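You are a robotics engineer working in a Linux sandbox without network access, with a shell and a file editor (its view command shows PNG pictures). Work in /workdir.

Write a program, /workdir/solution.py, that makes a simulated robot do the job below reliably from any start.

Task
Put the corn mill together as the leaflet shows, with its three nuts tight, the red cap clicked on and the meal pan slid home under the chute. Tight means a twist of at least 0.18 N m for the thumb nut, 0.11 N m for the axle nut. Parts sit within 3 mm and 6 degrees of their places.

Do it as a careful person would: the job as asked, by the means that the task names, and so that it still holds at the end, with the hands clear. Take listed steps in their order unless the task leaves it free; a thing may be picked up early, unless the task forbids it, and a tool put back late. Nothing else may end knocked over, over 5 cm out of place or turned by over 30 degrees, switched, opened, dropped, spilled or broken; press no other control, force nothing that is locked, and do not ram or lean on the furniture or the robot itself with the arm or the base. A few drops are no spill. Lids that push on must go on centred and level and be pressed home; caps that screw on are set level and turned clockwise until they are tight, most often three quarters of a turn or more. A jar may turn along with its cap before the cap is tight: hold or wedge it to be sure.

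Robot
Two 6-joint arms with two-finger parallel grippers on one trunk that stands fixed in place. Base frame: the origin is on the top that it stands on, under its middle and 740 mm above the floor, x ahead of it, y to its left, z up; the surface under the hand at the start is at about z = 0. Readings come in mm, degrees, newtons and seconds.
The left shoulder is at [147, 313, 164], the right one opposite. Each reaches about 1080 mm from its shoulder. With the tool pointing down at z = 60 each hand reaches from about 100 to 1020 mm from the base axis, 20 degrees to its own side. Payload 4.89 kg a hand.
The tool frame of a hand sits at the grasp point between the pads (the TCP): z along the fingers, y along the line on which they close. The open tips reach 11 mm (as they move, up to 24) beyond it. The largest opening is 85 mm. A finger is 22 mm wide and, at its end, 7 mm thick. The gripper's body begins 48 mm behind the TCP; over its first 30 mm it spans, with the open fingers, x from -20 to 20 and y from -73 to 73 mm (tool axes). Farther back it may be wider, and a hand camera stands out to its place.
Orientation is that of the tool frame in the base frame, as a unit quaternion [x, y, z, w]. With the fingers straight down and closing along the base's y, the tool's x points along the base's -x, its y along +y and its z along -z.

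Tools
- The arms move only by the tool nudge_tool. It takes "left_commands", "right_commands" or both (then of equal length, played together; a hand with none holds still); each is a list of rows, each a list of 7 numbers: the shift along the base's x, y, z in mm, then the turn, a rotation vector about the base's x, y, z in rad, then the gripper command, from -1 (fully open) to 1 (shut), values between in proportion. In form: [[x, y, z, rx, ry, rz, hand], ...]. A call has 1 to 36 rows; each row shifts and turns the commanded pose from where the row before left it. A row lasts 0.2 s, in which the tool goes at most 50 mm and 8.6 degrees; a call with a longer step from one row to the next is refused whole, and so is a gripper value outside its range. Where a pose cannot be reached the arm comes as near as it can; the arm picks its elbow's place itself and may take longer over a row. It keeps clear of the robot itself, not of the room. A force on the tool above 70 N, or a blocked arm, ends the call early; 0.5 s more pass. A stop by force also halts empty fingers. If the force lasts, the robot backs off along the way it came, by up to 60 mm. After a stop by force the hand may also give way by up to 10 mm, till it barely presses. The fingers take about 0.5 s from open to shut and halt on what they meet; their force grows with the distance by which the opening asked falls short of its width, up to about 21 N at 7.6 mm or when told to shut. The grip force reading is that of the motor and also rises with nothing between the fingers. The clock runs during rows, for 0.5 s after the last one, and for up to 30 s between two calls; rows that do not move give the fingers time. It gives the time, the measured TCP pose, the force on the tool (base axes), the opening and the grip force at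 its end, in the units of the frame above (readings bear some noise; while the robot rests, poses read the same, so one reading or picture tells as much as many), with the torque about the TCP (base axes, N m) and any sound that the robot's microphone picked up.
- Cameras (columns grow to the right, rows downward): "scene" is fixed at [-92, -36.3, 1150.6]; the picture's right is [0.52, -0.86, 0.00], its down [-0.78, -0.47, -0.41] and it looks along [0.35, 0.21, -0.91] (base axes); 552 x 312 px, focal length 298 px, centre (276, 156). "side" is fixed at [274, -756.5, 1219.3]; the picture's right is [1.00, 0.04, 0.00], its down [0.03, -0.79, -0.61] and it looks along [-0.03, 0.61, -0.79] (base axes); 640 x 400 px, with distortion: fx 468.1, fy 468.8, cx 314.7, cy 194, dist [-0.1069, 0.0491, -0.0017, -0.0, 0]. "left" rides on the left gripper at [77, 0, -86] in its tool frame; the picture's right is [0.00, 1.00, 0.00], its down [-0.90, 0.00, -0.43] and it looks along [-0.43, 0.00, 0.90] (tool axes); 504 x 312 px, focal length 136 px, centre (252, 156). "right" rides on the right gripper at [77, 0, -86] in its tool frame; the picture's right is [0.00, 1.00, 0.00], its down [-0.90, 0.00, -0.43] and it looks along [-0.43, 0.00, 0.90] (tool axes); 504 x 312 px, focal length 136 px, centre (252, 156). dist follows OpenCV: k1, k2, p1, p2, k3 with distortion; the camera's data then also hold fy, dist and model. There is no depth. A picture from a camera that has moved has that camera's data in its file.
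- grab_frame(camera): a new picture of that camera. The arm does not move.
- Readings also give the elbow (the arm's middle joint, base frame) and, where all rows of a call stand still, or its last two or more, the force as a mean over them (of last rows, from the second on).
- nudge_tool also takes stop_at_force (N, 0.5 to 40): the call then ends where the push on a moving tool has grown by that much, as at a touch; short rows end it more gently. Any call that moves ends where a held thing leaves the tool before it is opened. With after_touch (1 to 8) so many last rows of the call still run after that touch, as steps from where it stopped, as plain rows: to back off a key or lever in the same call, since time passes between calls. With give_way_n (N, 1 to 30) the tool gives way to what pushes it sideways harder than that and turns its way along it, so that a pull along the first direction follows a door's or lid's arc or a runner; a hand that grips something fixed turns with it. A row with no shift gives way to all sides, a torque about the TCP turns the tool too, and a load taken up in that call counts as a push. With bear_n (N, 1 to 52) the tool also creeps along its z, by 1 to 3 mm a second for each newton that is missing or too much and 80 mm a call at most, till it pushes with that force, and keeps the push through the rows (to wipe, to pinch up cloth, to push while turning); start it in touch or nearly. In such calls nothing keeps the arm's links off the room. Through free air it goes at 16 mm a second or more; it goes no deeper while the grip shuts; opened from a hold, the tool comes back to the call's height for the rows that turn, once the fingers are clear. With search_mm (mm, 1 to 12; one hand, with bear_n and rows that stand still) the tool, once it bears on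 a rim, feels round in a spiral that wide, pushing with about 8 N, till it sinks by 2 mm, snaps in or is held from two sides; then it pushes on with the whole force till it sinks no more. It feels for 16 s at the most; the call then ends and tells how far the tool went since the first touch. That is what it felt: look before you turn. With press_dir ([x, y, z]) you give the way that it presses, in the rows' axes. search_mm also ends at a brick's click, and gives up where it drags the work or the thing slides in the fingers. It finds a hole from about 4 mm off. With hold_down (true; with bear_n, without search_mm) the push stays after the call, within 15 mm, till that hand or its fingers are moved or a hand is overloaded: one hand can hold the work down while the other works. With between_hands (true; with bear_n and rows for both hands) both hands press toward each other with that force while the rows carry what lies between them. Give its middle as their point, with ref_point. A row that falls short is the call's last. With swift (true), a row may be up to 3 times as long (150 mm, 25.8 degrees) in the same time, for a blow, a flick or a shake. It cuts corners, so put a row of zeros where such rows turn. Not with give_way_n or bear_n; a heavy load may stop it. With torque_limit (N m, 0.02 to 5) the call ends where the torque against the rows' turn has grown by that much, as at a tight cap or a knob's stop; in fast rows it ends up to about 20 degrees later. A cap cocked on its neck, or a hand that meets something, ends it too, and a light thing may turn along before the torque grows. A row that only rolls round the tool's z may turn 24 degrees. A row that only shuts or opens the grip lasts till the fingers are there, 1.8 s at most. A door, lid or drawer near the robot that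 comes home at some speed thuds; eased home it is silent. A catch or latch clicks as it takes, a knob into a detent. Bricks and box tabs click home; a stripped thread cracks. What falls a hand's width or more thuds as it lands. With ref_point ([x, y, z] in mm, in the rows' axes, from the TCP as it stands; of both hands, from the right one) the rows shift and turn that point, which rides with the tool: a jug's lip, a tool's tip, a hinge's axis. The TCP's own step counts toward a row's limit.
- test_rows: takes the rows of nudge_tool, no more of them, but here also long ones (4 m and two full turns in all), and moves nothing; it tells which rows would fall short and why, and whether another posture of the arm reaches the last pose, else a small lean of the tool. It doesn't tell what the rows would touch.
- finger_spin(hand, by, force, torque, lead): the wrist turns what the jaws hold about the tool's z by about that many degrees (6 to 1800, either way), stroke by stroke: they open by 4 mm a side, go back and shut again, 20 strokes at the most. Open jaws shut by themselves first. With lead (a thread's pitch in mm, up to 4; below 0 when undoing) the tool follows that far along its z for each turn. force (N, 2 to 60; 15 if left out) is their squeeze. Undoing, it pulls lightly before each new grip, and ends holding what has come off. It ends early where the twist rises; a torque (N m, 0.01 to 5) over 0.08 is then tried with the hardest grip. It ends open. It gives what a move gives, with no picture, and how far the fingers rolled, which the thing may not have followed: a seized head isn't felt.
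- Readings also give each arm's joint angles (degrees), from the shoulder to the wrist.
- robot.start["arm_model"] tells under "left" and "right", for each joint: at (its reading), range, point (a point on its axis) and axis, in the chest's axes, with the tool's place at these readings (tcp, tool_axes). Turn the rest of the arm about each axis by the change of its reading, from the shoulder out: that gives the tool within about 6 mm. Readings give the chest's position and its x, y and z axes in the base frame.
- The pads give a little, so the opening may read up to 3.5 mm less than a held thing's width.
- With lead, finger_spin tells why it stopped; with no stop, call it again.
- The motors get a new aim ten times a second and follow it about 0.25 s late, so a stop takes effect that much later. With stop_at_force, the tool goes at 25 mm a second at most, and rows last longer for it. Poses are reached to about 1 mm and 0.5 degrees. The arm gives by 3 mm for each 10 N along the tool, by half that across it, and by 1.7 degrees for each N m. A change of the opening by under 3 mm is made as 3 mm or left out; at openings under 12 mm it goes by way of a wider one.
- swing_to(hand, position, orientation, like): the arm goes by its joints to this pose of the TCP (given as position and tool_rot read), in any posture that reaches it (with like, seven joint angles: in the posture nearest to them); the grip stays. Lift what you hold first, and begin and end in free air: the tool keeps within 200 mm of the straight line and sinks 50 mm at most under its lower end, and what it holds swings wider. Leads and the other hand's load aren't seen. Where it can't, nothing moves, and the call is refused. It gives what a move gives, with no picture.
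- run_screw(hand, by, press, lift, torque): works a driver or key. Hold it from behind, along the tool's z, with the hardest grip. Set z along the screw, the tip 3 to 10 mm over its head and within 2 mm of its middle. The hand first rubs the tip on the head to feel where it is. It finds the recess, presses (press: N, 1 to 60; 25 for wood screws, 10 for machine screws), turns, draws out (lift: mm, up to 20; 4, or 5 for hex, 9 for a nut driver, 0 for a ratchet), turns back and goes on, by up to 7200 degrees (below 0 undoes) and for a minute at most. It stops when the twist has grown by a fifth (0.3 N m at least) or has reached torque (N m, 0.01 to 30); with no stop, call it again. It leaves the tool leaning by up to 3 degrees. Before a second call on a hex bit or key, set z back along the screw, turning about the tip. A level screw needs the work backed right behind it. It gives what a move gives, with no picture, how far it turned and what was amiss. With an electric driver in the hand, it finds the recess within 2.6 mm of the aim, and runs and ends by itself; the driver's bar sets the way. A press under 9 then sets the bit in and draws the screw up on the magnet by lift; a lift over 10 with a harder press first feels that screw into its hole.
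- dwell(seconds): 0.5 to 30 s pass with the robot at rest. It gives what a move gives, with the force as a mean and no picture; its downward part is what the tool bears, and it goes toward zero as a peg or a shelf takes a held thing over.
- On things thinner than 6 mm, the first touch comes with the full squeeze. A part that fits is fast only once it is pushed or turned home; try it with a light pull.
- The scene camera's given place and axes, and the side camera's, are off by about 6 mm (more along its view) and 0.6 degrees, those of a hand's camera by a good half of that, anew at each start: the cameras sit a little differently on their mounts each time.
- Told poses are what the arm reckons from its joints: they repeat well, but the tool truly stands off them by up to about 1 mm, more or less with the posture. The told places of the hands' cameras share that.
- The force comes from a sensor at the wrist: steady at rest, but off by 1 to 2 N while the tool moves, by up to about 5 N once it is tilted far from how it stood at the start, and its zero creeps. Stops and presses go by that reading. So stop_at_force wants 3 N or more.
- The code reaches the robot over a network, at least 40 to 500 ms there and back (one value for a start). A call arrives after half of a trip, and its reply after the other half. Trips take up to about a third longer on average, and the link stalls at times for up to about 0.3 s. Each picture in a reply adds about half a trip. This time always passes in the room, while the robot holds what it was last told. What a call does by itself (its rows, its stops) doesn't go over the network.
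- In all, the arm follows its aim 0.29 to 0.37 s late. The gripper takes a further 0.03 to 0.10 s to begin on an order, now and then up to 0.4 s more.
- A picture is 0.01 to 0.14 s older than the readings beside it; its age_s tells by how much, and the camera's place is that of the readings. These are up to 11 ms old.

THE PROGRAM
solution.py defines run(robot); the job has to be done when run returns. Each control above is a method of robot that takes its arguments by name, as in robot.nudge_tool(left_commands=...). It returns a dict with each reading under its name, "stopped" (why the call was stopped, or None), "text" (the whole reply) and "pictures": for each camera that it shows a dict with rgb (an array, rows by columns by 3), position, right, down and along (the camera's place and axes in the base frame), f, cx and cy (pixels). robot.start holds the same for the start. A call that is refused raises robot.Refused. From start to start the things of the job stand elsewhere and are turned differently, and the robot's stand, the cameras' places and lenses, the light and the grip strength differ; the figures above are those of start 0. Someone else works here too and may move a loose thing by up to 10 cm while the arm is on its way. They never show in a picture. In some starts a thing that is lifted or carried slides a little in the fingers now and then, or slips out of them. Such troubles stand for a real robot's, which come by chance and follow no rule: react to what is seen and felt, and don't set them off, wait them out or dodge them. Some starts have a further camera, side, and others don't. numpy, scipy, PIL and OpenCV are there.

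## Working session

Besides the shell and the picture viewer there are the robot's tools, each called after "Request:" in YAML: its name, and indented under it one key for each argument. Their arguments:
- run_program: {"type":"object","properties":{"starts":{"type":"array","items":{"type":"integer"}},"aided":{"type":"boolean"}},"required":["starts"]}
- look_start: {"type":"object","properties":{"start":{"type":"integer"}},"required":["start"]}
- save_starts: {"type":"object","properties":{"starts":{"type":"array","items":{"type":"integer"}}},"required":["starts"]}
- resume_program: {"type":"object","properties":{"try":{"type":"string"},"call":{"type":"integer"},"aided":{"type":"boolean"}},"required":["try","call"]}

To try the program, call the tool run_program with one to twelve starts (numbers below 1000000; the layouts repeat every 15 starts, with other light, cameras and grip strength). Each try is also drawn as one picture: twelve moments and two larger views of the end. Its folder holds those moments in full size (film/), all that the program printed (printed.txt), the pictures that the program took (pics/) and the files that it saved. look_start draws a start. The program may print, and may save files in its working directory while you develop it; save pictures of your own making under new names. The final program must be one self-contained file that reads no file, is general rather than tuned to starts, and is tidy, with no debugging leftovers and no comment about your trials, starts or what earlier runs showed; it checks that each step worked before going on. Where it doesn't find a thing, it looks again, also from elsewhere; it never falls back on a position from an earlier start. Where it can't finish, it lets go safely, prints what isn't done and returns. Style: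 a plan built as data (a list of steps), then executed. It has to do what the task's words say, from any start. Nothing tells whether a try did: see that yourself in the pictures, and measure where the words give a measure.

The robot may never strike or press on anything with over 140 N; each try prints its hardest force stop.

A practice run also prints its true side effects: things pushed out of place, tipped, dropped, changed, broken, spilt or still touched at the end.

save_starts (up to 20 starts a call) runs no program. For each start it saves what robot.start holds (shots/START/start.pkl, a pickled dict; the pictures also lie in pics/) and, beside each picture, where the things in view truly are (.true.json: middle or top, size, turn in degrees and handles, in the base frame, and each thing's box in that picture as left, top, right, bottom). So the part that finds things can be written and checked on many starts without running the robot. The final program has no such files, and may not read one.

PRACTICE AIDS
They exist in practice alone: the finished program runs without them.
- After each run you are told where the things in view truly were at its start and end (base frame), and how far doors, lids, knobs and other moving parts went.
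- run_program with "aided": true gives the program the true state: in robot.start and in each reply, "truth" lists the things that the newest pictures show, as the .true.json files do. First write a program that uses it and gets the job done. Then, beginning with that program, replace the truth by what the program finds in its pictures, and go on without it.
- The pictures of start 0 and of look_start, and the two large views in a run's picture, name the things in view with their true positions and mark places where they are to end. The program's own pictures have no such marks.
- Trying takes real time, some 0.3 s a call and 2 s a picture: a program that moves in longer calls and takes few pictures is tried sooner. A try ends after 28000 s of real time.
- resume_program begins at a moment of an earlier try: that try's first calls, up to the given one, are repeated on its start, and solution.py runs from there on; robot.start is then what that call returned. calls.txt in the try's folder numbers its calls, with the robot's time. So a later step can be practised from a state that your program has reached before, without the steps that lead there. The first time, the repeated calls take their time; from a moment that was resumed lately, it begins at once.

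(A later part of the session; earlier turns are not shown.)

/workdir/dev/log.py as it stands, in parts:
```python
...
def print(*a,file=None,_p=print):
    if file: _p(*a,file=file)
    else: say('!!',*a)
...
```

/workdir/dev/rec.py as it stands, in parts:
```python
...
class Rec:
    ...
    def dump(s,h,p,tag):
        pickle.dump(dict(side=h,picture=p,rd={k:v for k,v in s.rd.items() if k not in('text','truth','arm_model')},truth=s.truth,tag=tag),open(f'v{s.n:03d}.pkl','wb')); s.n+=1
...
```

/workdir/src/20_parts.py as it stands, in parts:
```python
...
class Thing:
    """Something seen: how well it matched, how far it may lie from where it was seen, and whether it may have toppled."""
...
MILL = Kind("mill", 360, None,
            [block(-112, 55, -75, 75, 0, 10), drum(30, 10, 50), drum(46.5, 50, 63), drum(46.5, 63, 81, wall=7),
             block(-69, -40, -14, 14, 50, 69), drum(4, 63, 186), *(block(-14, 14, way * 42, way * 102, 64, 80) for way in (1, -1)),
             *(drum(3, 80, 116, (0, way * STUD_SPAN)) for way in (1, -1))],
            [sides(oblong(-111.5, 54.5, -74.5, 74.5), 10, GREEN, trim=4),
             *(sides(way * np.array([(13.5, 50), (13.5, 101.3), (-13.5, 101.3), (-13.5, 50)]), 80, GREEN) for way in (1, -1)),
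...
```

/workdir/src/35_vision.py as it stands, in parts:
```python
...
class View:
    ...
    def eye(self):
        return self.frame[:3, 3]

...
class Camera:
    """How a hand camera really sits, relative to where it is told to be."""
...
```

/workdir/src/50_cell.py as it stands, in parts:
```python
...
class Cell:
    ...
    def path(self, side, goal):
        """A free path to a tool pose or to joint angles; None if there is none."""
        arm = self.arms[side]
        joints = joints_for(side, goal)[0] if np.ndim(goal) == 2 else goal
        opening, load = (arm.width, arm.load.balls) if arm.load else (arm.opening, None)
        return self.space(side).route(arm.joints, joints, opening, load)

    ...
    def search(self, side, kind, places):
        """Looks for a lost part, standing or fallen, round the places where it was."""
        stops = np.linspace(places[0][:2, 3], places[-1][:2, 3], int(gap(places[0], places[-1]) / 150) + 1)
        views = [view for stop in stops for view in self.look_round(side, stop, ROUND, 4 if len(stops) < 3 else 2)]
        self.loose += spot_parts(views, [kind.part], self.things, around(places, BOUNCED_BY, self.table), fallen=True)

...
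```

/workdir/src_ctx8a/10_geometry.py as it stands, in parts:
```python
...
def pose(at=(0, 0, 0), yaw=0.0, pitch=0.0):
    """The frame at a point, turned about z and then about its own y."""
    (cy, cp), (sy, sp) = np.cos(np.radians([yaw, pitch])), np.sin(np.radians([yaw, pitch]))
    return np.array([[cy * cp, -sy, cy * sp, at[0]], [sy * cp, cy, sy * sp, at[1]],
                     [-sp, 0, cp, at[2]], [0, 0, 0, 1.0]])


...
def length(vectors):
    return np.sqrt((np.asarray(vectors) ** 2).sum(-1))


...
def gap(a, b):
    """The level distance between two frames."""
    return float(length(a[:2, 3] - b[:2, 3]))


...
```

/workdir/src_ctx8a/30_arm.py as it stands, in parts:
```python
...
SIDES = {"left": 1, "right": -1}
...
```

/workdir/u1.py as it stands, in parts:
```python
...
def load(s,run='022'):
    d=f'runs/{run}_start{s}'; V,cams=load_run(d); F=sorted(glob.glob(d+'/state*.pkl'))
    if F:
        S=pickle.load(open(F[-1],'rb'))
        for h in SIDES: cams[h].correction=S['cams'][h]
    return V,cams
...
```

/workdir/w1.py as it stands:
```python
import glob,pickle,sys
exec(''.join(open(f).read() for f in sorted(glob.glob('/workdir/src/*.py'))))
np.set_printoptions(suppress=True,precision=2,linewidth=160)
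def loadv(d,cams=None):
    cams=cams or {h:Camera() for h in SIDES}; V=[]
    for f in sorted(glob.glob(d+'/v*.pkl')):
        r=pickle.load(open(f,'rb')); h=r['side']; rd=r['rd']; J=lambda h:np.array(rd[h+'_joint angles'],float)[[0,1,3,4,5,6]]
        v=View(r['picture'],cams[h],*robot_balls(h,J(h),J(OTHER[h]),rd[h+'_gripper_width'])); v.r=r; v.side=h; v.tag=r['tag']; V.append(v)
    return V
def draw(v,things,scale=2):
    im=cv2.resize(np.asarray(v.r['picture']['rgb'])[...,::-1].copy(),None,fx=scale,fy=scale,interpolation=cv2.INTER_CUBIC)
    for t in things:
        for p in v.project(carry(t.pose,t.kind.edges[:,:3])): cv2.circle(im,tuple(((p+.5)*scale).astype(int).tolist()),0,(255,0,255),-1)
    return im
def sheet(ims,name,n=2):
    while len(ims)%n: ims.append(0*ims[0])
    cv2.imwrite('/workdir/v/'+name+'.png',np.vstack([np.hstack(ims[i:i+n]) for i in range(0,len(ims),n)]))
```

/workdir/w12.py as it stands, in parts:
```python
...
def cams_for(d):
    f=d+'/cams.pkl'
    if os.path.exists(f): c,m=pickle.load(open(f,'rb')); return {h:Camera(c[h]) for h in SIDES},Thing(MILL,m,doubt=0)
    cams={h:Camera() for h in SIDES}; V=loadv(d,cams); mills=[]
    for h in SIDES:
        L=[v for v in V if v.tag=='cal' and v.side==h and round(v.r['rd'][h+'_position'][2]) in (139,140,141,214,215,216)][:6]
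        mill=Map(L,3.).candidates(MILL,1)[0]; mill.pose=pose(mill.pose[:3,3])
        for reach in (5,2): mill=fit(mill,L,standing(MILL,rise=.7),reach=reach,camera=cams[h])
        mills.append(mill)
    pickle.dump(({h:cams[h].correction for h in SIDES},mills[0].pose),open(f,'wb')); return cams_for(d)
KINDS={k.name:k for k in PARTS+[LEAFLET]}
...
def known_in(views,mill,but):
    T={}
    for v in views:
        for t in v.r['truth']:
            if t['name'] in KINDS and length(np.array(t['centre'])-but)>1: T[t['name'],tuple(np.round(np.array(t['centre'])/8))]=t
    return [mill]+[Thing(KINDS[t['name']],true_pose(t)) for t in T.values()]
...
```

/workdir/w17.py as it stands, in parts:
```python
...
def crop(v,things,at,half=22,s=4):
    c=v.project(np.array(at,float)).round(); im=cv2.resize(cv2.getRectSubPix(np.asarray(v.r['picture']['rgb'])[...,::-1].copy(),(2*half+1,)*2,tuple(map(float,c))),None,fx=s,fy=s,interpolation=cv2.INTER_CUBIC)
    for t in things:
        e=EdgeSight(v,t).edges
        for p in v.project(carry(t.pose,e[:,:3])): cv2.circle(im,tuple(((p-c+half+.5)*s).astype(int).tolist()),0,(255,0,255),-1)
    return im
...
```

```bash
cd /workdir; for s in 60 61 62 64; do echo == $s; grep -v "lifted\|PICK\|dropped$\|SOUND" runs/033_start$s/log.txt | sed 's/array//g; s/np.float64//g' | cut -c1-190; done
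```

```text
== 60
[90] prepared {'left': ([260.8 , 130.3 ,  -0.17]), 'right': ([259.64, 129.98,  -0.26])} 16 []
[133] DROP thumb nut row 0 at [264. 273. 141.]
[158] SEARCH [('thumb nut', ([ 168., -255.]), 0, (0.68)), ('upturned thumb nut', ([181., 221.]), 15, (0.67))] true [([181.0, 221.0, 8.0], -43.0, 180), ([169.0, -255.0, 8.0], -39.0, 0)]
[192] INSPECT upturned thumb nut [181. 221.] 15 v 31 35 -> [('upturned thumb nut', ([182., 221.]), 15, (0.66))] true [([181.0, 221.0, 8.0], -43.0, 180)]
[217] DROP thumb nut row 4 at [ 273. -103.  187.]
[263] SEARCH [('upturned thumb nut', ([182., 221.]), 15, (0.66)), ('upturned thumb nut', ([ 223., -221.]), 15, (0.73))] true [([181.0, 221.0, 8.0], -43.0, 180), ([222.0, -222.0, 8.0], -47.0,
[289] INSPECT upturned thumb nut [ 223. -221.] 15 v 46 50 -> [('upturned thumb nut', ([ 221., -222.]), 15, (0.64))] true [([222.0, -222.0, 8.0], -47.0, 180)]
[325]   set down fallen thumb nut [270. 280.] lean 45
[363] INSPECT fallen thumb nut [270. 280.] 180 v 53 57 -> [('fallen thumb nut', ([270., 279.]), -178, (0.61))] true [([269.0, 278.0, 14.0], 90.0, 90)]
[399]   set down fallen thumb nut [ 310. -160.] lean 45
[423] INSPECT fallen thumb nut [ 310. -160.] -60 v 60 64 -> [('fallen thumb nut', ([ 306., -162.]), -61, (0.39))] true [([307.0, -163.0, 14.0], -150.0, 90)]
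[464]   set down thumb nut [350. 280.] lean 45
[493] INSPECT thumb nut [350. 280.] 120 v 67 71 -> [('thumb nut', ([350., 282.]), 0, (0.62))] true [([349.0, 281.0, 8.0], 49.0, 0)]
[508] DROP thumb nut row 0 at [351. 282. 161.]
[529] SEARCH [('fallen thumb nut', ([ 306., -162.]), -61, (0.39)), ('thumb nut', ([353., 281.]), 0, (0.85))] true [([352.0, 280.0, 8.0], 32.0, 0), ([307.0, -163.0, 14.0], -150.0, 90)]
[550] INSPECT thumb nut [353. 281.] 0 v 78 82 -> [('thumb nut', ([353., 281.]), 0, (0.64))] true [([352.0, 280.0, 8.0], 32.0, 0)]
[572]   set down thumb nut [353. 281.] lean 0
[572] OK thumb nut
[587] DROP grip cap row 0 at [295.  25. 145.]
[609] SEARCH [('upturned grip cap', ([285.,  10.]), 0, (0.64))] true [([284.0, 10.0, 7.0], -169.0, 180)]
[635] INSPECT upturned grip cap [285.  10.] 0 v 92 96 -> [('fallen grip cap', ([285.,  11.]), 89, (0.62))] true [([284.0, 10.0, 7.0], -169.0, 180)]
[661]   set down fallen grip cap [250. -60.] lean 10
[684]   set down fallen grip cap [250. -60.] lean 0
[715]   set down fallen grip cap [250. -60.] lean 0
[736]   set down fallen grip cap [250. -60.] lean 0
[766]   set down fallen grip cap [250. -60.] lean 0
[788]   set down fallen grip cap [250. -60.] lean 0
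[818]   set down fallen grip cap [250. -60.] lean 1
[843]   set down fallen grip cap [250. -60.] lean 10
[843] STUCK the grip cap cannot be reached
[870] DROP crank grip row 2 at [ 180. -161.  145.]
[912] SEARCH [('fallen crank grip', ([ 183., -165.]), 21, (0.36))] true [([182.0, -165.0, 14.0], -64.0, 88)]
[949] INSPECT fallen crank grip [ 183. -165.] 21 v 131 135 -> [] true [([182.0, -165.0, 14.0], -64.0, 88)]
[986] SURVEY [('corn hopper', ([ 493., -139.]), (0.81)), ('meal pan', ([ 280., -275.]), (0.65)), ('burr ring', ([255., 460.]), (0.65)), ('thumb nut', ([352., 280.]), (0.71)), ('mill crank', 
[1040] INSPECT fallen crank grip [ 182. -165.] 22 v 145 149 -> [] true [([182.0, -165.0, 14.0], -64.0, 88)]
[1076] SURVEY [('corn hopper', ([ 494., -139.]), (0.81)), ('burr ring', ([255., 460.]), (0.63)), ('thrust ring', ([406., 209.]), (0.72)), ('thumb nut', ([352., 281.]), (0.72)), ('meal pan', 
[1130] INSPECT fallen crank grip [ 182. -165.] 22 v 159 163 -> [] true [([182.0, -165.0, 14.0], -64.0, 88)]
[1130] STUCK the crank grip was not found
[1133] END
== 61
[104] prepared {'left': ([ 309.22, -120.47,    0.42]), 'right': ([ 310.95, -119.55,   -0.33])} 16 []
[144] DROP thumb nut row 0 at [138. -91. 128.]
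[171] SEARCH [('thumb nut', ([ 131., -224.]), 0, (0.65)), ('upturned thumb nut', ([  22., -103.]), 15, (0.73))] true [([130.0, -224.0, 8.0], 133.0, 0), ([22.0, -104.0, 8.0], 66.0, 180)]
[191] INSPECT upturned thumb nut [  22. -103.] 15 v 32 36 -> [('upturned thumb nut', ([  22., -103.]), 15, (0.76))] true [([22.0, -104.0, 8.0], 66.0, 180)]
[222] DROP thumb nut row 0 at [ 160. -206.  139.]
[248] SEARCH [('upturned thumb nut', ([  22., -103.]), 15, (0.76)), ('upturned thumb nut', ([ 186., -208.]), 15, (0.69))] true [([186.0, -208.0, 8.0], 80.0, 180), ([22.0, -104.0, 8.0], 66.0,
[280] INSPECT upturned thumb nut [ 186. -208.] 15 v 43 47 -> [('upturned thumb nut', ([ 187., -207.]), 15, (0.61))] true [([186.0, -208.0, 8.0], 80.0, 180)]
[317]   set down fallen thumb nut [150. 120.] lean 45
[351] INSPECT fallen thumb nut [150. 120.] 120 v 50 54 -> [('fallen thumb nut', ([141., 115.]), 121, (0.35))] true [([142.0, 116.0, 14.0], -150.0, 90)]
[398]   set down fallen thumb nut [250.  40.] lean 45
[423] INSPECT fallen thumb nut [250.  40.] 60 v 57 61 -> [('fallen thumb nut', ([254.,  34.]), 92, (0.33))] true [([254.0, 36.0, 14.0], -31.0, 90)]
[471]   set down thumb nut [410. 200.] lean 45
[504] INSPECT thumb nut [410. 200.] -30 v 64 68 -> [('thumb nut', ([410., 199.]), 0, (0.51))] true [([411.0, 200.0, 8.0], 46.0, 0)]
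[524] DROP thumb nut row 2 at [387.  99. 130.]
[576] SEARCH [('fallen thumb nut', ([254.,  34.]), 92, (0.33)), ('upturned thumb nut', ([379.,  82.]), 15, (0.62))] true [([254.0, 36.0, 14.0], -31.0, 90), ([380.0, 83.0, 8.0], 45.0, 0)]
[604] INSPECT upturned thumb nut [379.  82.] 15 v 79 83 -> [('thumb nut', ([380.,  83.]), 0, (0.52))] true [([380.0, 83.0, 8.0], 45.0, 0)]
[630]   set down thumb nut [379.  82.] lean 0
[630] OK thumb nut
[651] DROP grip cap row 0 at [ 280. -212.  140.]
[677] SEARCH [('fallen grip cap', ([ 250., -225.]), -92, (0.67))] true [([251.0, -224.0, 7.0], -21.0, 0)]
[715] INSPECT fallen grip cap [ 250. -225.] -92 v 93 97 -> [('grip cap', ([ 252., -223.]), 0, (0.56))] true [([251.0, -224.0, 7.0], -21.0, 0)]
[735] DROP grip cap row 0 at [ 277. -209.  147.]
[760] SEARCH [('fallen grip cap', ([ 251., -223.]), -179, (0.71))] true [([250.0, -223.0, 7.0], -17.0, 0)]
[791] INSPECT fallen grip cap [ 251. -223.] -179 v 104 108 -> [('grip cap', ([ 251., -223.]), 0, (0.53))] true [([250.0, -223.0, 7.0], -17.0, 0)]
[817] DROP grip cap row 0 at [ 279. -211.  146.]
[843] SEARCH [('fallen grip cap', ([ 255., -224.]), 91, (0.71))] true [([254.0, -225.0, 7.0], -25.0, 0)]
[874] INSPECT fallen grip cap [ 255. -224.] 91 v 115 119 -> [('grip cap', ([ 254., -224.]), 0, (0.62))] true [([254.0, -225.0, 7.0], -25.0, 0)]
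[910]   set down grip cap [ 253. -225.] lean 0
[910] OK grip cap
[927] DROP crank grip row 0 at [ 390. -225.  132.]
[952] SEARCH [('crank grip', ([ 380., -249.]), 0, (0.76))] true [([381.0, -249.0, 20.0], 70.0, 0)]
[980] INSPECT crank grip [ 380. -249.] 0 v 129 133 -> [('crank grip', ([ 382., -248.]), 0, (0.69))] true [([381.0, -249.0, 20.0], 70.0, 0)]
[998] DROP crank grip row 0 at [ 395. -225.  131.]
[1020] SEARCH [('crank grip', ([ 385., -245.]), 0, (0.9))] true [([384.0, -246.0, 20.0], 85.0, 0)]
[1041] INSPECT crank grip [ 385. -245.] 0 v 140 144 -> [('crank grip', ([ 386., -245.]), 0, (0.69))] true [([384.0, -246.0, 20.0], 85.0, 0)]
[1059] DROP crank grip row 0 at [ 397. -223.  131.]
[1082] SEARCH [('fallen crank grip', ([ 379., -271.]), 71, (0.68))] true [([378.0, -271.0, 14.0], 170.0, 92)]
[1101] INSPECT fallen crank grip [ 379. -271.] 71 v 151 155 -> [('fallen crank grip', ([ 379., -271.]), 70, (0.33))] true [([378.0, -271.0, 14.0], 170.0, 92)]
[1132]   set down crank grip [170.  80.] lean 45
[1166] INSPECT crank grip [170.  80.] 180 v 158 162 -> [] true [([168.0, 81.0, 20.0], -16.0, 180)]
[1202] SURVEY [('stud spacer', ([ 435., -286.]), (0.84)), ('stud spacer', ([ 445., -382.]), (0.84)), ('burr ring', ([303., 144.]), (0.72)), ('mill crank', ([522., 179.]), (0.71)), ('corn hop
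[1261] INSPECT crank grip [167.  80.] 0 v 172 176 -> [('crank grip', ([166.,  80.]), 0, (0.31))] true [([168.0, 81.0, 20.0], -16.0, 180)]
[1285]   set down crank grip [166.  81.] lean 0
[1285] OK crank grip
[1285] END
== 62
[141] prepared {'left': ([309.79, -18.87,  -0.15]), 'right': ([310.06, -20.11,  -0.29])} 16 []
[182] DROP thumb nut row 3 at [ 171. -123.  168.]
[229] SEARCH [('thumb nut', ([ 316., -142.]), 0, (0.73)), ('thumb nut', ([ 169., -151.]), 0, (0.81))] true [([316.0, -142.0, 8.0], -72.0, 0), ([169.0, -152.0, 8.0], -152.0, 0)]
[256] INSPECT thumb nut [ 169. -151.] 0 v 42 46 -> [('thumb nut', ([ 169., -152.]), 0, (0.68))] true [([169.0, -152.0, 8.0], -152.0, 0)]
[269] !! thumb nut: the thumb nut did not come up with the hand
[294] SEARCH [('thumb nut', ([ 316., -142.]), 0, (0.73)), ('thumb nut', ([ 169., -152.]), 0, (0.8))] true [([316.0, -142.0, 8.0], -72.0, 0), ([169.0, -152.0, 8.0], -150.0, 0)]
[312] INSPECT thumb nut [ 169. -152.] 0 v 52 56 -> [('thumb nut', ([ 170., -152.]), 0, (0.72))] true [([169.0, -152.0, 8.0], -150.0, 0)]
[330] DROP thumb nut row 0 at [ 184. -125.  138.]
[355] SEARCH [('thumb nut', ([ 316., -142.]), 0, (0.73)), ('thumb nut', ([ 170., -150.]), 0, (0.83))] true [([316.0, -142.0, 8.0], -72.0, 0), ([170.0, -150.0, 8.0], -150.0, 0)]
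[374] INSPECT thumb nut [ 170. -150.] 0 v 63 67 -> [('thumb nut', ([ 170., -150.]), 0, (0.73))] true [([170.0, -150.0, 8.0], -150.0, 0)]
[393] DROP thumb nut row 0 at [ 185. -124.  138.]
[415] SEARCH [('thumb nut', ([ 316., -142.]), 0, (0.73)), ('thumb nut', ([ 171., -148.]), 0, (0.82))] true [([316.0, -142.0, 8.0], -72.0, 0), ([171.0, -148.0, 8.0], -150.0, 0)]
[433] INSPECT thumb nut [ 171. -148.] 0 v 74 78 -> [('thumb nut', ([ 171., -148.]), 0, (0.72))] true [([171.0, -148.0, 8.0], -150.0, 0)]
[455] !! thumb nut: the thumb nut did not come up with the hand
[480] SEARCH [('thumb nut', ([ 316., -142.]), 0, (0.73)), ('thumb nut', ([ 171., -146.]), 0, (0.84))] true [([316.0, -142.0, 8.0], -72.0, 0), ([171.0, -147.0, 8.0], -152.0, 0)]
[504] INSPECT thumb nut [ 171. -146.] 0 v 84 88 -> [('thumb nut', ([ 172., -147.]), 0, (0.72))] true [([171.0, -147.0, 8.0], -152.0, 0)]
[529]   set down thumb nut [ 172. -147.] lean 0
[529] OK thumb nut
[543] DROP grip cap row 0 at [ 342. -182.  146.]
[566] SEARCH [('fallen grip cap', ([ 324., -206.]), -90, (0.8))] true [([324.0, -206.0, 7.0], -49.0, 0)]
[587] INSPECT fallen grip cap [ 324. -206.] -90 v 98 102 -> [('grip cap', ([ 324., -206.]), 0, (0.55))] true [([324.0, -206.0, 7.0], -49.0, 0)]
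[601] DROP grip cap row 0 at [ 345. -182.  145.]
[622] SEARCH [('fallen grip cap', ([ 327., -203.]), -179, (0.77))] true [([329.0, -203.0, 7.0], -50.0, 0)]
[644] INSPECT fallen grip cap [ 327. -203.] -179 v 109 113 -> [('grip cap', ([ 328., -202.]), 0, (0.56))] true [([329.0, -203.0, 7.0], -50.0, 0)]
[668] DROP grip cap row 0 at [ 350. -173.  144.]
[689] SEARCH [('fallen grip cap', ([ 333., -191.]), 178, (0.81))] true [([334.0, -193.0, 7.0], -61.0, 0)]
[719] INSPECT fallen grip cap [ 333. -191.] 178 v 120 124 -> [('grip cap', ([ 334., -193.]), 0, (0.52))] true [([334.0, -193.0, 7.0], -61.0, 0)]
[740]   set down grip cap [ 334. -193.] lean 0
[740] OK grip cap
[754] DROP crank grip row 0 at [ 228. -176.  131.]
[775] SEARCH [('crank grip', ([ 204., -192.]), 0, (0.84))] true [([204.0, -192.0, 20.0], 74.0, 0)]
[803] INSPECT crank grip [ 204. -192.] 0 v 134 138 -> [('crank grip', ([ 204., -192.]), 0, (0.49))] true [([204.0, -192.0, 20.0], 74.0, 0)]
[817] DROP crank grip row 0 at [ 229. -173.  131.]
[840] SEARCH [('fallen crank grip', ([ 104., -188.]), 0, (0.39))] true [([104.0, -188.0, 14.0], 91.0, 92)]
[869] INSPECT fallen crank grip [ 104. -188.] 0 v 145 149 -> [] true [([104.0, -188.0, 14.0], 91.0, 92)]
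[961] SURVEY [('burr ring', ([290., 254.]), (0.88)), ('corn hopper', ([ 502., -354.]), (0.83)), ('mill crank', ([429., 317.]), (0.78)), ('spacing collar', ([ 61., 275.]), (0.81)), ('thumb nu
[1025] INSPECT fallen crank grip [ 104. -188.] 1 v 165 169 -> [] true [([104.0, -188.0, 14.0], 91.0, 92)]
[1117] SURVEY [('burr ring', ([290., 254.]), (0.88)), ('corn hopper', ([ 502., -353.]), (0.83)), ('mill crank', ([429., 317.]), (0.76)), ('stud spacer', ([469., -26.]), (0.81)), ('spacing co
[1181] INSPECT fallen crank grip [ 104. -188.] 1 v 185 189 -> [] true [([104.0, -188.0, 14.0], 91.0, 92)]
[1181] STUCK the crank grip was not found
[1183] END
== 64
[106] prepared {'left': ([310.51,  80.57,   0.32]), 'right': ([309.56,  78.91,  -0.16])} 16 []
[150] DROP thumb nut row 1 at [431. 213. 154.]
[174] SEARCH [('thumb nut', ([ 145., -339.]), 0, (0.71)), ('thumb nut', ([438., 224.]), 0, (0.72))] true [([438.0, 223.0, 8.0], -37.0, 0), ([145.0, -338.0, 8.0], 39.0, 0)]
[194] INSPECT thumb nut [438. 224.] 0 v 31 35 -> [('thumb nut', ([438., 224.]), 0, (0.59))] true [([438.0, 223.0, 8.0], -37.0, 0)]
[214] DROP thumb nut row 0 at [437. 224. 162.]
[239] SEARCH [('thumb nut', ([ 145., -339.]), 0, (0.71)), ('upturned thumb nut', ([471., 206.]), 15, (0.78))] true [([471.0, 206.0, 8.0], 175.0, 180), ([145.0, -338.0, 8.0], 39.0, 0)]
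[263] INSPECT upturned thumb nut [471. 206.] 15 v 42 46 -> [('upturned thumb nut', ([472., 206.]), 15, (0.58))] true [([471.0, 206.0, 8.0], 175.0, 180)]
[307]   set down fallen thumb nut [450. 120.] lean 45
[332] INSPECT fallen thumb nut [450. 120.] -90 v 49 53 -> [('fallen thumb nut', ([451., 119.]), -88, (0.33))] true [([452.0, 118.0, 14.0], 0.0, 90)]
[366]   set down thumb nut [230. 300.] lean 45
[384] INSPECT thumb nut [230. 300.] 60 v 56 60 -> [('thumb nut', ([230., 300.]), 0, (0.7))] true [([229.0, 300.0, 8.0], 167.0, 0)]
[413] DROP thumb nut row 1 at [267. 249. 147.]
[464] SEARCH [('thumb nut', ([ 145., -339.]), 0, (0.71)), ('thumb nut', ([255., 268.]), 0, (0.82))] true [([255.0, 269.0, 8.0], 154.0, 0), ([145.0, -338.0, 8.0], 39.0, 0)]
[496] INSPECT thumb nut [255. 268.] 0 v 71 75 -> [('thumb nut', ([255., 270.]), 0, (0.61))] true [([255.0, 269.0, 8.0], 154.0, 0)]
[532]   set down thumb nut [255. 268.] lean 0
[532] OK thumb nut
[551] DROP grip cap row 0 at [454. -21. 142.]
[577] SEARCH [('fallen grip cap', ([458., -48.]), -92, (0.84))] true [([459.0, -47.0, 7.0], -20.0, 0)]
[603] INSPECT fallen grip cap [458. -48.] -92 v 85 89 -> [('grip cap', ([459., -47.]), 0, (0.65))] true [([459.0, -47.0, 7.0], -20.0, 0)]
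[622] DROP grip cap row 0 at [454. -21. 143.]
[647] SEARCH [('fallen grip cap', ([458., -48.]), -92, (0.81))] true [([459.0, -46.0, 7.0], -25.0, 0)]
[670] INSPECT fallen grip cap [458. -48.] -92 v 96 100 -> [('grip cap', ([458., -48.]), 0, (0.67))] true [([459.0, -46.0, 7.0], -25.0, 0)]
[697] DROP grip cap row 0 at [454. -21. 149.]
[721] SEARCH [('fallen grip cap', ([459., -45.]), -90, (0.75))] true [([459.0, -45.0, 7.0], -16.0, 0)]
[750] INSPECT fallen grip cap [459. -45.] -90 v 107 111 -> [('grip cap', ([458., -46.]), 0, (0.53))] true [([459.0, -45.0, 7.0], -16.0, 0)]
[776]   set down grip cap [458. -47.] lean 0
[776] OK grip cap
[795] DROP crank grip row 0 at [274. -99. 128.]
[820] SEARCH [('fallen crank grip', ([ 183., -198.]), 48, (0.39))] true [([184.0, -197.0, 14.0], 138.0, 91)]
[852] INSPECT fallen crank grip [ 183. -198.] 48 v 121 125 -> [] true [([184.0, -197.0, 14.0], 138.0, 91)]
[958] SURVEY [('burr ring', ([172., 548.]), (0.78)), ('mill crank', ([489., 398.]), (0.72)), ('thrust ring', ([481.,  18.]), (0.79)), ('corn hopper', ([ 441., -309.]), (0.68)), ('stud spacer
[1024] INSPECT fallen crank grip [ 185. -198.] 49 v 141 145 -> [] true [([184.0, -197.0, 14.0], 138.0, 91)]
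[1069] SURVEY [('burr ring', ([172., 548.]), (0.74)), ('corn hopper', ([ 441., -309.]), (0.74)), ('mill crank', ([489., 398.]), (0.72)), ('thrust ring', ([480.,  17.]), (0.74)), ('thumb nut'
[1127] INSPECT fallen crank grip [ 184. -198.] 48 v 155 159 -> [] true [([184.0, -197.0, 14.0], 138.0, 91)]
[1127] STUCK the crank grip was not found
[1130] END
```

```bash
cd /workdir && for s in 66 67 68 69; do echo == $s; grep -v "lifted\|PICK\|dropped$\|SOUND\|SEARCH\|DROP\|SURVEY" runs/033_start$s/log.txt | sed 's/array//g; s/np.float64//g; s/[][()]//g; s/\.0,//g; s/  */ /g' | cut -c1-150; done
```

```text
== 66
102 prepared {'left': 309.1 , -19.9 , -0.35, 'right': 310.51, -19.84, -0.38} 16 
187 INSPECT thumb nut 414. -256. 0 v 32 36 -> 'thumb nut', 414., -256., 0, 0.67 true 413 -256 8 -77 0
201 !! thumb nut: the thumb nut did not come up with the hand
243 INSPECT upturned thumb nut 415. -182. 15 v 42 46 -> 'upturned thumb nut', 415., -182., 15, 0.57 true 415 -182 8 74 180
277 set down fallen thumb nut 330. -180. lean 45
303 INSPECT fallen thumb nut 330. -180. 150 v 49 53 -> true 332 -177 14 -120 90
347 set down thumb nut 190. -260. lean 11
448 INSPECT upturned thumb nut 200. -222. 15 v 67 71 -> 'thumb nut', 200., -222., 0, 0.59 true 201 -222 8 -111 0
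535 INSPECT upturned thumb nut 111. -296. 15 v 78 82 -> 'upturned thumb nut', 113., -295., 15, 0.69 true 112 -297 8 -30 180
571 set down fallen thumb nut 250. -360. lean 45
590 INSPECT fallen thumb nut 250. -360. -90 v 85 89 -> 'fallen thumb nut', 250., -358., -91, 0.45 true 249 -359 14 -180 90
632 set down fallen thumb nut 350. -200. lean 1
669 set down thumb nut 190. -200. lean 45
693 INSPECT thumb nut 190. -200. 180 v 95 99 -> 'thumb nut', 188., -200., 0, 0.59 true 189 -200 8 75 0
728 set down thumb nut 188. -200. lean 1
728 OK thumb nut
798 INSPECT fallen grip cap 470. -155. 92 v 109 113 -> 'grip cap', 471., -155., 0, 0.61 true 470 -155 7 176 0
859 INSPECT fallen grip cap 460. -108. -89 v 120 124 -> 'fallen grip cap', 460., -108., -89, 0.63 true 460 -107 7 168 0
874 !! grip cap: the fallen grip cap was not gripped
923 INSPECT fallen grip cap 456. -83. -100 v 130 134 -> 'grip cap', 455., -83., 0, 0.51 true 455 -84 7 -52 0
986 INSPECT fallen grip cap 455. -81. -89 v 141 145 -> 'fallen grip cap', 455., -81., 179, 0.56 true 455 -81 7 -46 0
1019 set down fallen grip cap 350. -200. lean 0
1044 !! grip cap: the fingers met something over the fallen grip cap
1074 !! grip cap: the left arm did not arrive: stopped in row 8 left hand: the held thing left the tool; the commanded pose is now the measured one
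1127 INSPECT fallen grip cap 486. -21. 94 v 156 160 -> 'upturned grip cap', 487., -22., 0, 0.64 true 486 -23 7 119 180
1159 set down fallen grip cap 450. -160. lean 45
1178 INSPECT fallen grip cap 450. -160. 30 v 163 167 -> 'fallen grip cap', 449., -159., 5, 0.46 true 449 -159 9 -61 88
1212 set down fallen grip cap 370. -160. lean 0
1225 !! grip cap: the fallen grip cap was not gripped
1271 INSPECT fallen grip cap 424. -224. -86 v 176 180 -> 'fallen grip cap', 424., -224., -85, 0.63 true 423 -224 9 21 86
1298 !! grip cap: the fallen grip cap has slid down the fingers
1310 set down fallen grip cap 422. -223. lean 0
1342 set down fallen grip cap 370. -200. lean 0
1376 set down grip cap 470. -120. lean 45
1399 INSPECT grip cap 470. -120. 90 v 189 193 -> 'grip cap', 470., -119., 0, 0.56 true 470 -119 7 -117 0
1422 set down grip cap 470. -119. lean 0
1422 OK grip cap
1500 INSPECT fallen crank grip 316. -252. 123 v 207 211 -> 'fallen crank grip', 315., -252., 123, 0.31 true 315 -252 14 33 92
1534 set down crank grip 430. -200. lean 45
1556 INSPECT crank grip 430. -200. 0 v 214 218 -> 'crank grip', 430., -202., 0, 0.41 true 
1639 INSPECT crank grip 433. -173. 0 v 229 233 -> 'crank grip', 433., -173., 0, 0.52 true 432 -173 20 -109 180
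1715 INSPECT crank grip 431. -173. 0 v 240 244 -> 'crank grip', 431., -172., 0, 0.4 true 432 -173 20 -113 180
1738 set down crank grip 432. -173. lean 0
1738 OK crank grip
1738 END
== 67
98 prepared {'left': 309.46, -119.3 , -0.29, 'right': 310.66, -120.01, -0.03} 16 'axle nut', 0.44
226 INSPECT thumb nut 200. -305. 0 v 36 40 -> 'thumb nut', 201., -305., 0, 0.69 true 200 -305 8 -61 0, 170 -400 8 -102 0
326 INSPECT upturned thumb nut 310. -290. 15 v 47 51 -> 'upturned thumb nut', 311., -290., 15, 0.7 true 310 -290 8 -107 180
370 set down fallen thumb nut 430. -200. lean 58
394 INSPECT fallen thumb nut 430. -200. 120 v 54 58 -> 'fallen thumb nut', 431., -202., 119, 0.44 true 430 -201 14 30 90
436 set down thumb nut 270. -400. lean 17
533 INSPECT upturned thumb nut 313. -431. 15 v 72 76 -> 'upturned thumb nut', 313., -431., 15, 0.64 true 313 -432 8 113 180
578 set down fallen thumb nut 410. 60. lean 58
610 INSPECT fallen thumb nut 410. 60. -30 v 79 83 -> 'fallen thumb nut', 411., 64., -35, 0.34 true 412 64 14 -120 90
641 set down thumb nut 490. 60. lean 45
659 INSPECT thumb nut 490. 60. 30 v 86 90 -> 'thumb nut', 488., 61., 0, 0.68 true 489 60 8 -20 0
689 set down thumb nut 489. 61. lean 0
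689 OK thumb nut
751 INSPECT fallen grip cap 387. -120. 88 v 100 104 -> 'fallen grip cap', 387., -121., -178, 0.6 true 386 -121 7 -7 0
784 set down fallen grip cap 270. 60. lean 0
796 !! grip cap: the fallen grip cap did not come up with the hand
853 INSPECT fallen grip cap 280. 60. 179 v 113 117 -> 'grip cap', 279., 61., 0, 0.61 true 280 60 7 19 0
909 INSPECT fallen grip cap 281. 59. 1 v 124 128 -> 'grip cap', 281., 59., 0, 0.61 true 281 58 7 20 0
973 INSPECT upturned grip cap 275. 75. 0 v 135 139 -> 'upturned grip cap', 275., 75., 0, 0.5 true 276 74 7 6 180
1010 set down fallen grip cap 410. 100. lean 44
1032 INSPECT fallen grip cap 410. 100. 30 v 142 146 -> 'fallen grip cap', 410., 98., 5, 0.43 true 410 99 9 117 88
1065 set down fallen grip cap 270. 60. lean 0
1097 set down grip cap 390. 40. lean 45
1124 INSPECT grip cap 390. 40. -150 v 152 156 -> 'grip cap', 389., 42., 0, 0.53 true 389 41 7 -123 0
1145 set down grip cap 389. 41. lean 0
1145 OK grip cap
1214 INSPECT crank grip 441. -24. 0 v 166 170 -> 'crank grip', 442., -26., 0, 0.39 true 441 -24 20 176 0
1277 INSPECT crank grip 441. -25. 0 v 177 181 -> 'crank grip', 442., -25., 0, 0.5 true 441 -25 20 174 0
1341 INSPECT fallen crank grip 437. -65. 85 v 188 192 -> true 436 -64 14 175 88
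1498 INSPECT fallen crank grip 436. -64. 84 v 208 212 -> 'crank grip', 435., -109., 0, 0.44 true 436 -64 14 175 88
1524 INSPECT crank grip 435. -109. 0 v 212 216 -> 'fallen crank grip', 433., -51., 44, 0.31 true 433 -51 14 133 88
1559 set down crank grip 430. -280. lean 45
1592 INSPECT crank grip 430. -280. -120 v 219 223 -> 'crank grip', 431., -280., 0, 0.52 true 431 -281 20 -52 180
1613 set down crank grip 431. -281. lean 0
1613 OK crank grip
1613 END
== 68
108 prepared {'left': 310.18, 80.18, 0.14, 'right': 310.35, 79.41, 0.2 } 16 
235 INSPECT thumb nut 364. -116. 0 v 35 39 -> 'thumb nut', 364., -115., 0, 0.54 true 364 -115 8 141 0
313 INSPECT thumb nut 365. -116. 0 v 46 50 -> 'thumb nut', 365., -116., 0, 0.57 true 364 -116 8 122 0
401 INSPECT thumb nut 146. 81. 0 v 57 61 -> 'thumb nut', 147., 81., 0, 0.51 true 146 80 8 -116 0
429 set down thumb nut 144. 80. lean 0
429 OK thumb nut
885 STUCK the grip cap was not found
937 INSPECT crank grip 344. -48. 0 v 119 123 -> 'crank grip', 343., -48., 0, 0.49 true 344 -48 20 74 0
1017 INSPECT crank grip 342. -53. 0 v 130 134 -> 'crank grip', 343., -54., 0, 0.64 true 342 -53 20 79 0
1101 INSPECT fallen crank grip 315. -93. 57 v 141 145 -> 'fallen crank grip', 316., -93., 59, 0.34 true 316 -93 14 161 92
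1142 set down crank grip 390. -200. lean 45
1173 INSPECT crank grip 390. -200. 30 v 148 152 -> 'crank grip', 388., -199., 0, 0.35 true 389 -198 20 -136 0
1272 INSPECT crank grip 338. -180. 0 v 163 167 -> 'crank grip', 338., -180., 0, 0.34 true 338 -179 20 -30 180
1299 set down crank grip 338. -181. lean 0
1299 OK crank grip
1299 END
== 69
92 prepared {'left': 310.3 , -70.51, -0.15, 'right': 309.6 , -69.03, -0.25} 16 'grip cap', 0.38
182 INSPECT thumb nut 411. -19. 0 v 32 36 -> 'thumb nut', 411., -20., 0, 0.72 true 411 -21 8 -136 0
248 INSPECT thumb nut 410. -20. 0 v 43 47 -> 'thumb nut', 410., -20., 0, 0.72 true 411 -21 8 -127 0
326 INSPECT upturned thumb nut 409. -20. 15 v 54 58 -> 'thumb nut', 408., -19., 0, 0.71 true 408 -20 8 -142 0
350 set down thumb nut 408. -19. lean 0
350 OK thumb nut
387 set down grip cap 290. -400. lean 17
469 INSPECT fallen grip cap 362. -308. 179 v 73 77 -> 'fallen grip cap', 361., -307., 179, 0.61 true 363 -308 7 115 0
492 !! grip cap: the fallen grip cap was not gripped
544 INSPECT fallen grip cap 373. -308. -91 v 83 87 -> true 373 -308 7 118 0
625 INSPECT fallen grip cap 373. -308. 179 v 97 101 -> true 373 -308 7 118 0
706 INSPECT fallen grip cap 374. -308. -180 v 111 115 -> true 373 -308 7 118 0
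706 STUCK the grip cap was not found
732 INSPECT crank grip 229. -374. 0 v 115 119 -> 'crank grip', 229., -375., 0, 0.74 true 229 -375 20 -12 0
835 INSPECT fallen crank grip 216. -379. 35 v 130 134 -> 'fallen crank grip', 216., -377., 34, 0.43 true 215 -378 14 -53 88
862 set down crank grip 210. 160. lean 45
893 INSPECT crank grip 210. 160. 150 v 137 141 -> 'crank grip', 210., 159., 0, 0.45 true 
977 INSPECT crank grip 214. 205. 0 v 152 156 -> 'crank grip', 214., 205., 0, 0.46 true 214 205 20 6 0
1074 INSPECT crank grip 230. 192. 0 v 167 171 -> 'crank grip', 230., 191., 0, 0.51 true 231 191 20 -1 0
1094 set down crank grip 231. 191. lean 0
1094 OK crank grip
1094 END
```

```bash
cd /workdir && cat > w19.py <<'EOF'
# inspect-view sets with truth
exec(open('w17.py').read().split("if __name__=='__main__':\n    ims")[0])
import re
def inspections(pattern='runs/033*'):
    out=[]
    for d in sorted(glob.glob(pattern)):
        f=d+'/insp.pkl'
        if not os.path.exists(f):
            cams,mill=cams_for(d); V=loadv(d,cams); L=[]
            for l in open(d+'/log.txt'):
                m=re.search(r'INSPECT (.*?) \[ *(-?[\d.]+) +(-?[\d.]+) *\].* v (\d+) (\d+) ',l)
                if not m: continue
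                W=V[int(m[4]):int(m[5])]; at=np.array([float(m[2]),float(m[3])])
                if not W: continue
                name=W[0].tag[8:]; T=[t for v in W for t in v.r['truth'] if t['name']==name and length(np.array(t['centre'][:2])-at)<40]
                if not T: continue
                k=int(m[4]); far=[v for v in V[max(k-8,0):k] if v.tag.startswith('search')][-4:] if V[k-1].tag.startswith('search') else []
                known=known_in(W+far,mill,np.array(T[0]['centre'])); L.append((d,name,T[0],W,far,[(k.kind.name,k.pose,k.doubt) for k in known if k is mill or gap(k.pose,pose((*at,0)))>8]))
            for x in L:
                for v in x[3]+x[4]: v.r={'picture':v.r['picture'],'truth':[]}
            pickle.dump(L,open(f,'wb'))
        K=dict(KINDS,mill=MILL)
        out+=[(d,name,t,A,B,[Thing(K[n],p,doubt=q) for n,p,q in known]) for d,name,t,A,B,known in pickle.load(open(f,'rb'))]
    return out
if __name__=='__main__':
    ims=[]; seen=set()
    for d,name,t,A,B,known in inspections():
        key=(d,tuple(t['centre']))
        if name==sys.argv[1] and eval(sys.argv[2]) and key not in seen:
            seen.add(key); print(d[-2:],t['centre'],t['yaw'],t['tilt'],[v.eye[2].round() for v in A]); h=int(sys.argv[3])
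            ims+=[crop(v,[],t['centre'],h,180//(2*h+1)) for v in (A*4)[:4]]
    sheet(ims,'w19',8)
EOF
python w19.py "grip cap" "True" 17
```

```text
bash: 10241 Killed                     python w19.py "grip cap" "True" 17
```

View /workdir/v/w19.png

```text
The path /workdir/v/w19.png does not exist. Please provide a valid path.
```

```bash
cd /workdir && free -m | head -2; python - <<'EOF'
s=open('/workdir/w1.py').read()
s=s.replace("def loadv(d,cams=None):","def loadv(d,cams=None,a=0,b=None):").replace("sorted(glob.glob(d+'/v*.pkl')):","sorted(glob.glob(d+'/v*.pkl'))[a:b]:")
open('/workdir/w1.py','w').write(s)
s=open('/workdir/w12.py').read()
s=s.replace("cams={h:Camera() for h in SIDES}; V=loadv(d,cams); mills=[]","cams={h:Camera() for h in SIDES}; V=loadv(d,cams,0,45); mills=[]")
open('/workdir/w12.py','w').write(s)
s=open('/workdir/w19.py').read()
s=s.replace("V=loadv(d,cams); L=[]","L=[]").replace("W=V[int(m[4]):int(m[5])];","W=loadv(d,cams,int(m[4]),int(m[5]));")
s=s.replace("far=[v for v in V[max(k-8,0):k] if v.tag.startswith('search')][-4:] if V[k-1].tag.startswith('search') else []","far=[v for v in loadv(d,cams,k-4,k) if v.tag.startswith('search')]")
s=s.replace("def inspections(pattern='runs/033*'):\n    out=[]","def inspections(pattern='runs/03[3-9]*'):").replace("        out+=[(d,name","        yield from [(d,name").replace("    return out\n","")
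s=s.replace("if not os.path.exists(f):","if not os.path.exists(d+'/log.txt'): continue\n        if not os.path.exists(f):")
open('/workdir/w19.py','w').write(s)
EOF
rm -f runs/033*/insp.pkl; python w19.py "grip cap" "True" 17
```

```text
               total        used        free      shared  buff/cache   available
Mem:            3984         251        3827          13          58        3732
60 [284.0, 10.0, 7.0] -169.0 180 [np.float64(113.0), np.float64(148.0), np.float64(148.0), np.float64(178.0)]
61 [251.0, -224.0, 7.0] -21.0 0 [np.float64(152.0), np.float64(152.0), np.float64(182.0), np.float64(182.0)]
61 [250.0, -223.0, 7.0] -17.0 0 [np.float64(152.0), np.float64(151.0), np.float64(181.0), np.float64(181.0)]
61 [254.0, -225.0, 7.0] -25.0 0 [np.float64(151.0), np.float64(153.0), np.float64(182.0), np.float64(182.0)]
62 [324.0, -206.0, 7.0] -49.0 0 [np.float64(112.0), np.float64(112.0), np.float64(112.0), np.float64(145.0)]
62 [329.0, -203.0, 7.0] -50.0 0 [np.float64(114.0), np.float64(114.0), np.float64(147.0), np.float64(148.0)]
62 [334.0, -193.0, 7.0] -61.0 0 [np.float64(114.0), np.float64(113.0), np.float64(114.0), np.float64(147.0)]
64 [459.0, -47.0, 7.0] -20.0 0 [np.float64(120.0), np.float64(121.0), np.float64(121.0), np.float64(156.0)]
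64 [459.0, -46.0, 7.0] -25.0 0 [np.float64(121.0), np.float64(121.0), np.float64(121.0), np.float64(156.0)]
64 [459.0, -45.0, 7.0] -16.0 0 [np.float64(121.0), np.float64(121.0), np.float64(122.0), np.float64(156.0)]
66 [470.0, -155.0, 7.0] 176.0 0 [np.float64(112.0), np.float64(113.0), np.float64(113.0), np.float64(148.0)]
66 [460.0, -107.0, 7.0] 168.0 0 [np.float64(113.0), np.float64(113.0), np.float64(148.0), np.float64(147.0)]
66 [455.0, -84.0, 7.0] -52.0 0 [np.float64(113.0), np.float64(114.0), np.float64(149.0), np.float64(149.0)]
66 [455.0, -81.0, 7.0] -46.0 0 [np.float64(113.0), np.float64(113.0), np.float64(148.0), np.float64(148.0)]
66 [486.0, -23.0, 7.0] 119.0 180 [np.float64(113.0), np.float64(148.0), np.float64(148.0), np.float64(149.0)]
66 [449.0, -159.0, 9.0] -61.0 88 [np.float64(113.0), np.float64(113.0), np.float64(113.0), np.float64(149.0)]
66 [423.0, -224.0, 9.0] 21.0 86 [np.float64(115.0), np.float64(115.0), np.float64(115.0), np.float64(150.0)]
66 [470.0, -119.0, 7.0] -117.0 0 [np.float64(113.0), np.float64(114.0), np.float64(113.0), np.float64(149.0)]
67 [386.0, -121.0, 7.0] -7.0 0 [np.float64(107.0), np.float64(142.0), np.float64(172.0), np.float64(189.0)]
67 [280.0, 60.0, 7.0] 19.0 0 [np.float64(119.0), np.float64(119.0), np.float64(120.0), np.float64(154.0)]
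67 [281.0, 58.0, 7.0] 20.0 0 [np.float64(119.0), np.float64(119.0), np.float64(155.0), np.float64(154.0)]
67 [276.0, 74.0, 7.0] 6.0 180 [np.float64(119.0), np.float64(119.0), np.float64(119.0), np.float64(119.0)]
67 [410.0, 99.0, 9.0] 117.0 88 [np.float64(119.0), np.float64(119.0), np.float64(119.0), np.float64(119.0)]
67 [389.0, 41.0, 7.0] -123.0 0 [np.float64(118.0), np.float64(118.0), np.float64(118.0), np.float64(118.0)]
69 [363.0, -308.0, 7.0] 115.0 0 [np.float64(115.0), np.float64(182.0), np.float64(182.0), np.float64(183.0)]
69 [373.0, -308.0, 7.0] 118.0 0 [np.float64(114.0), np.float64(151.0), np.float64(181.0), np.float64(181.0)]
```

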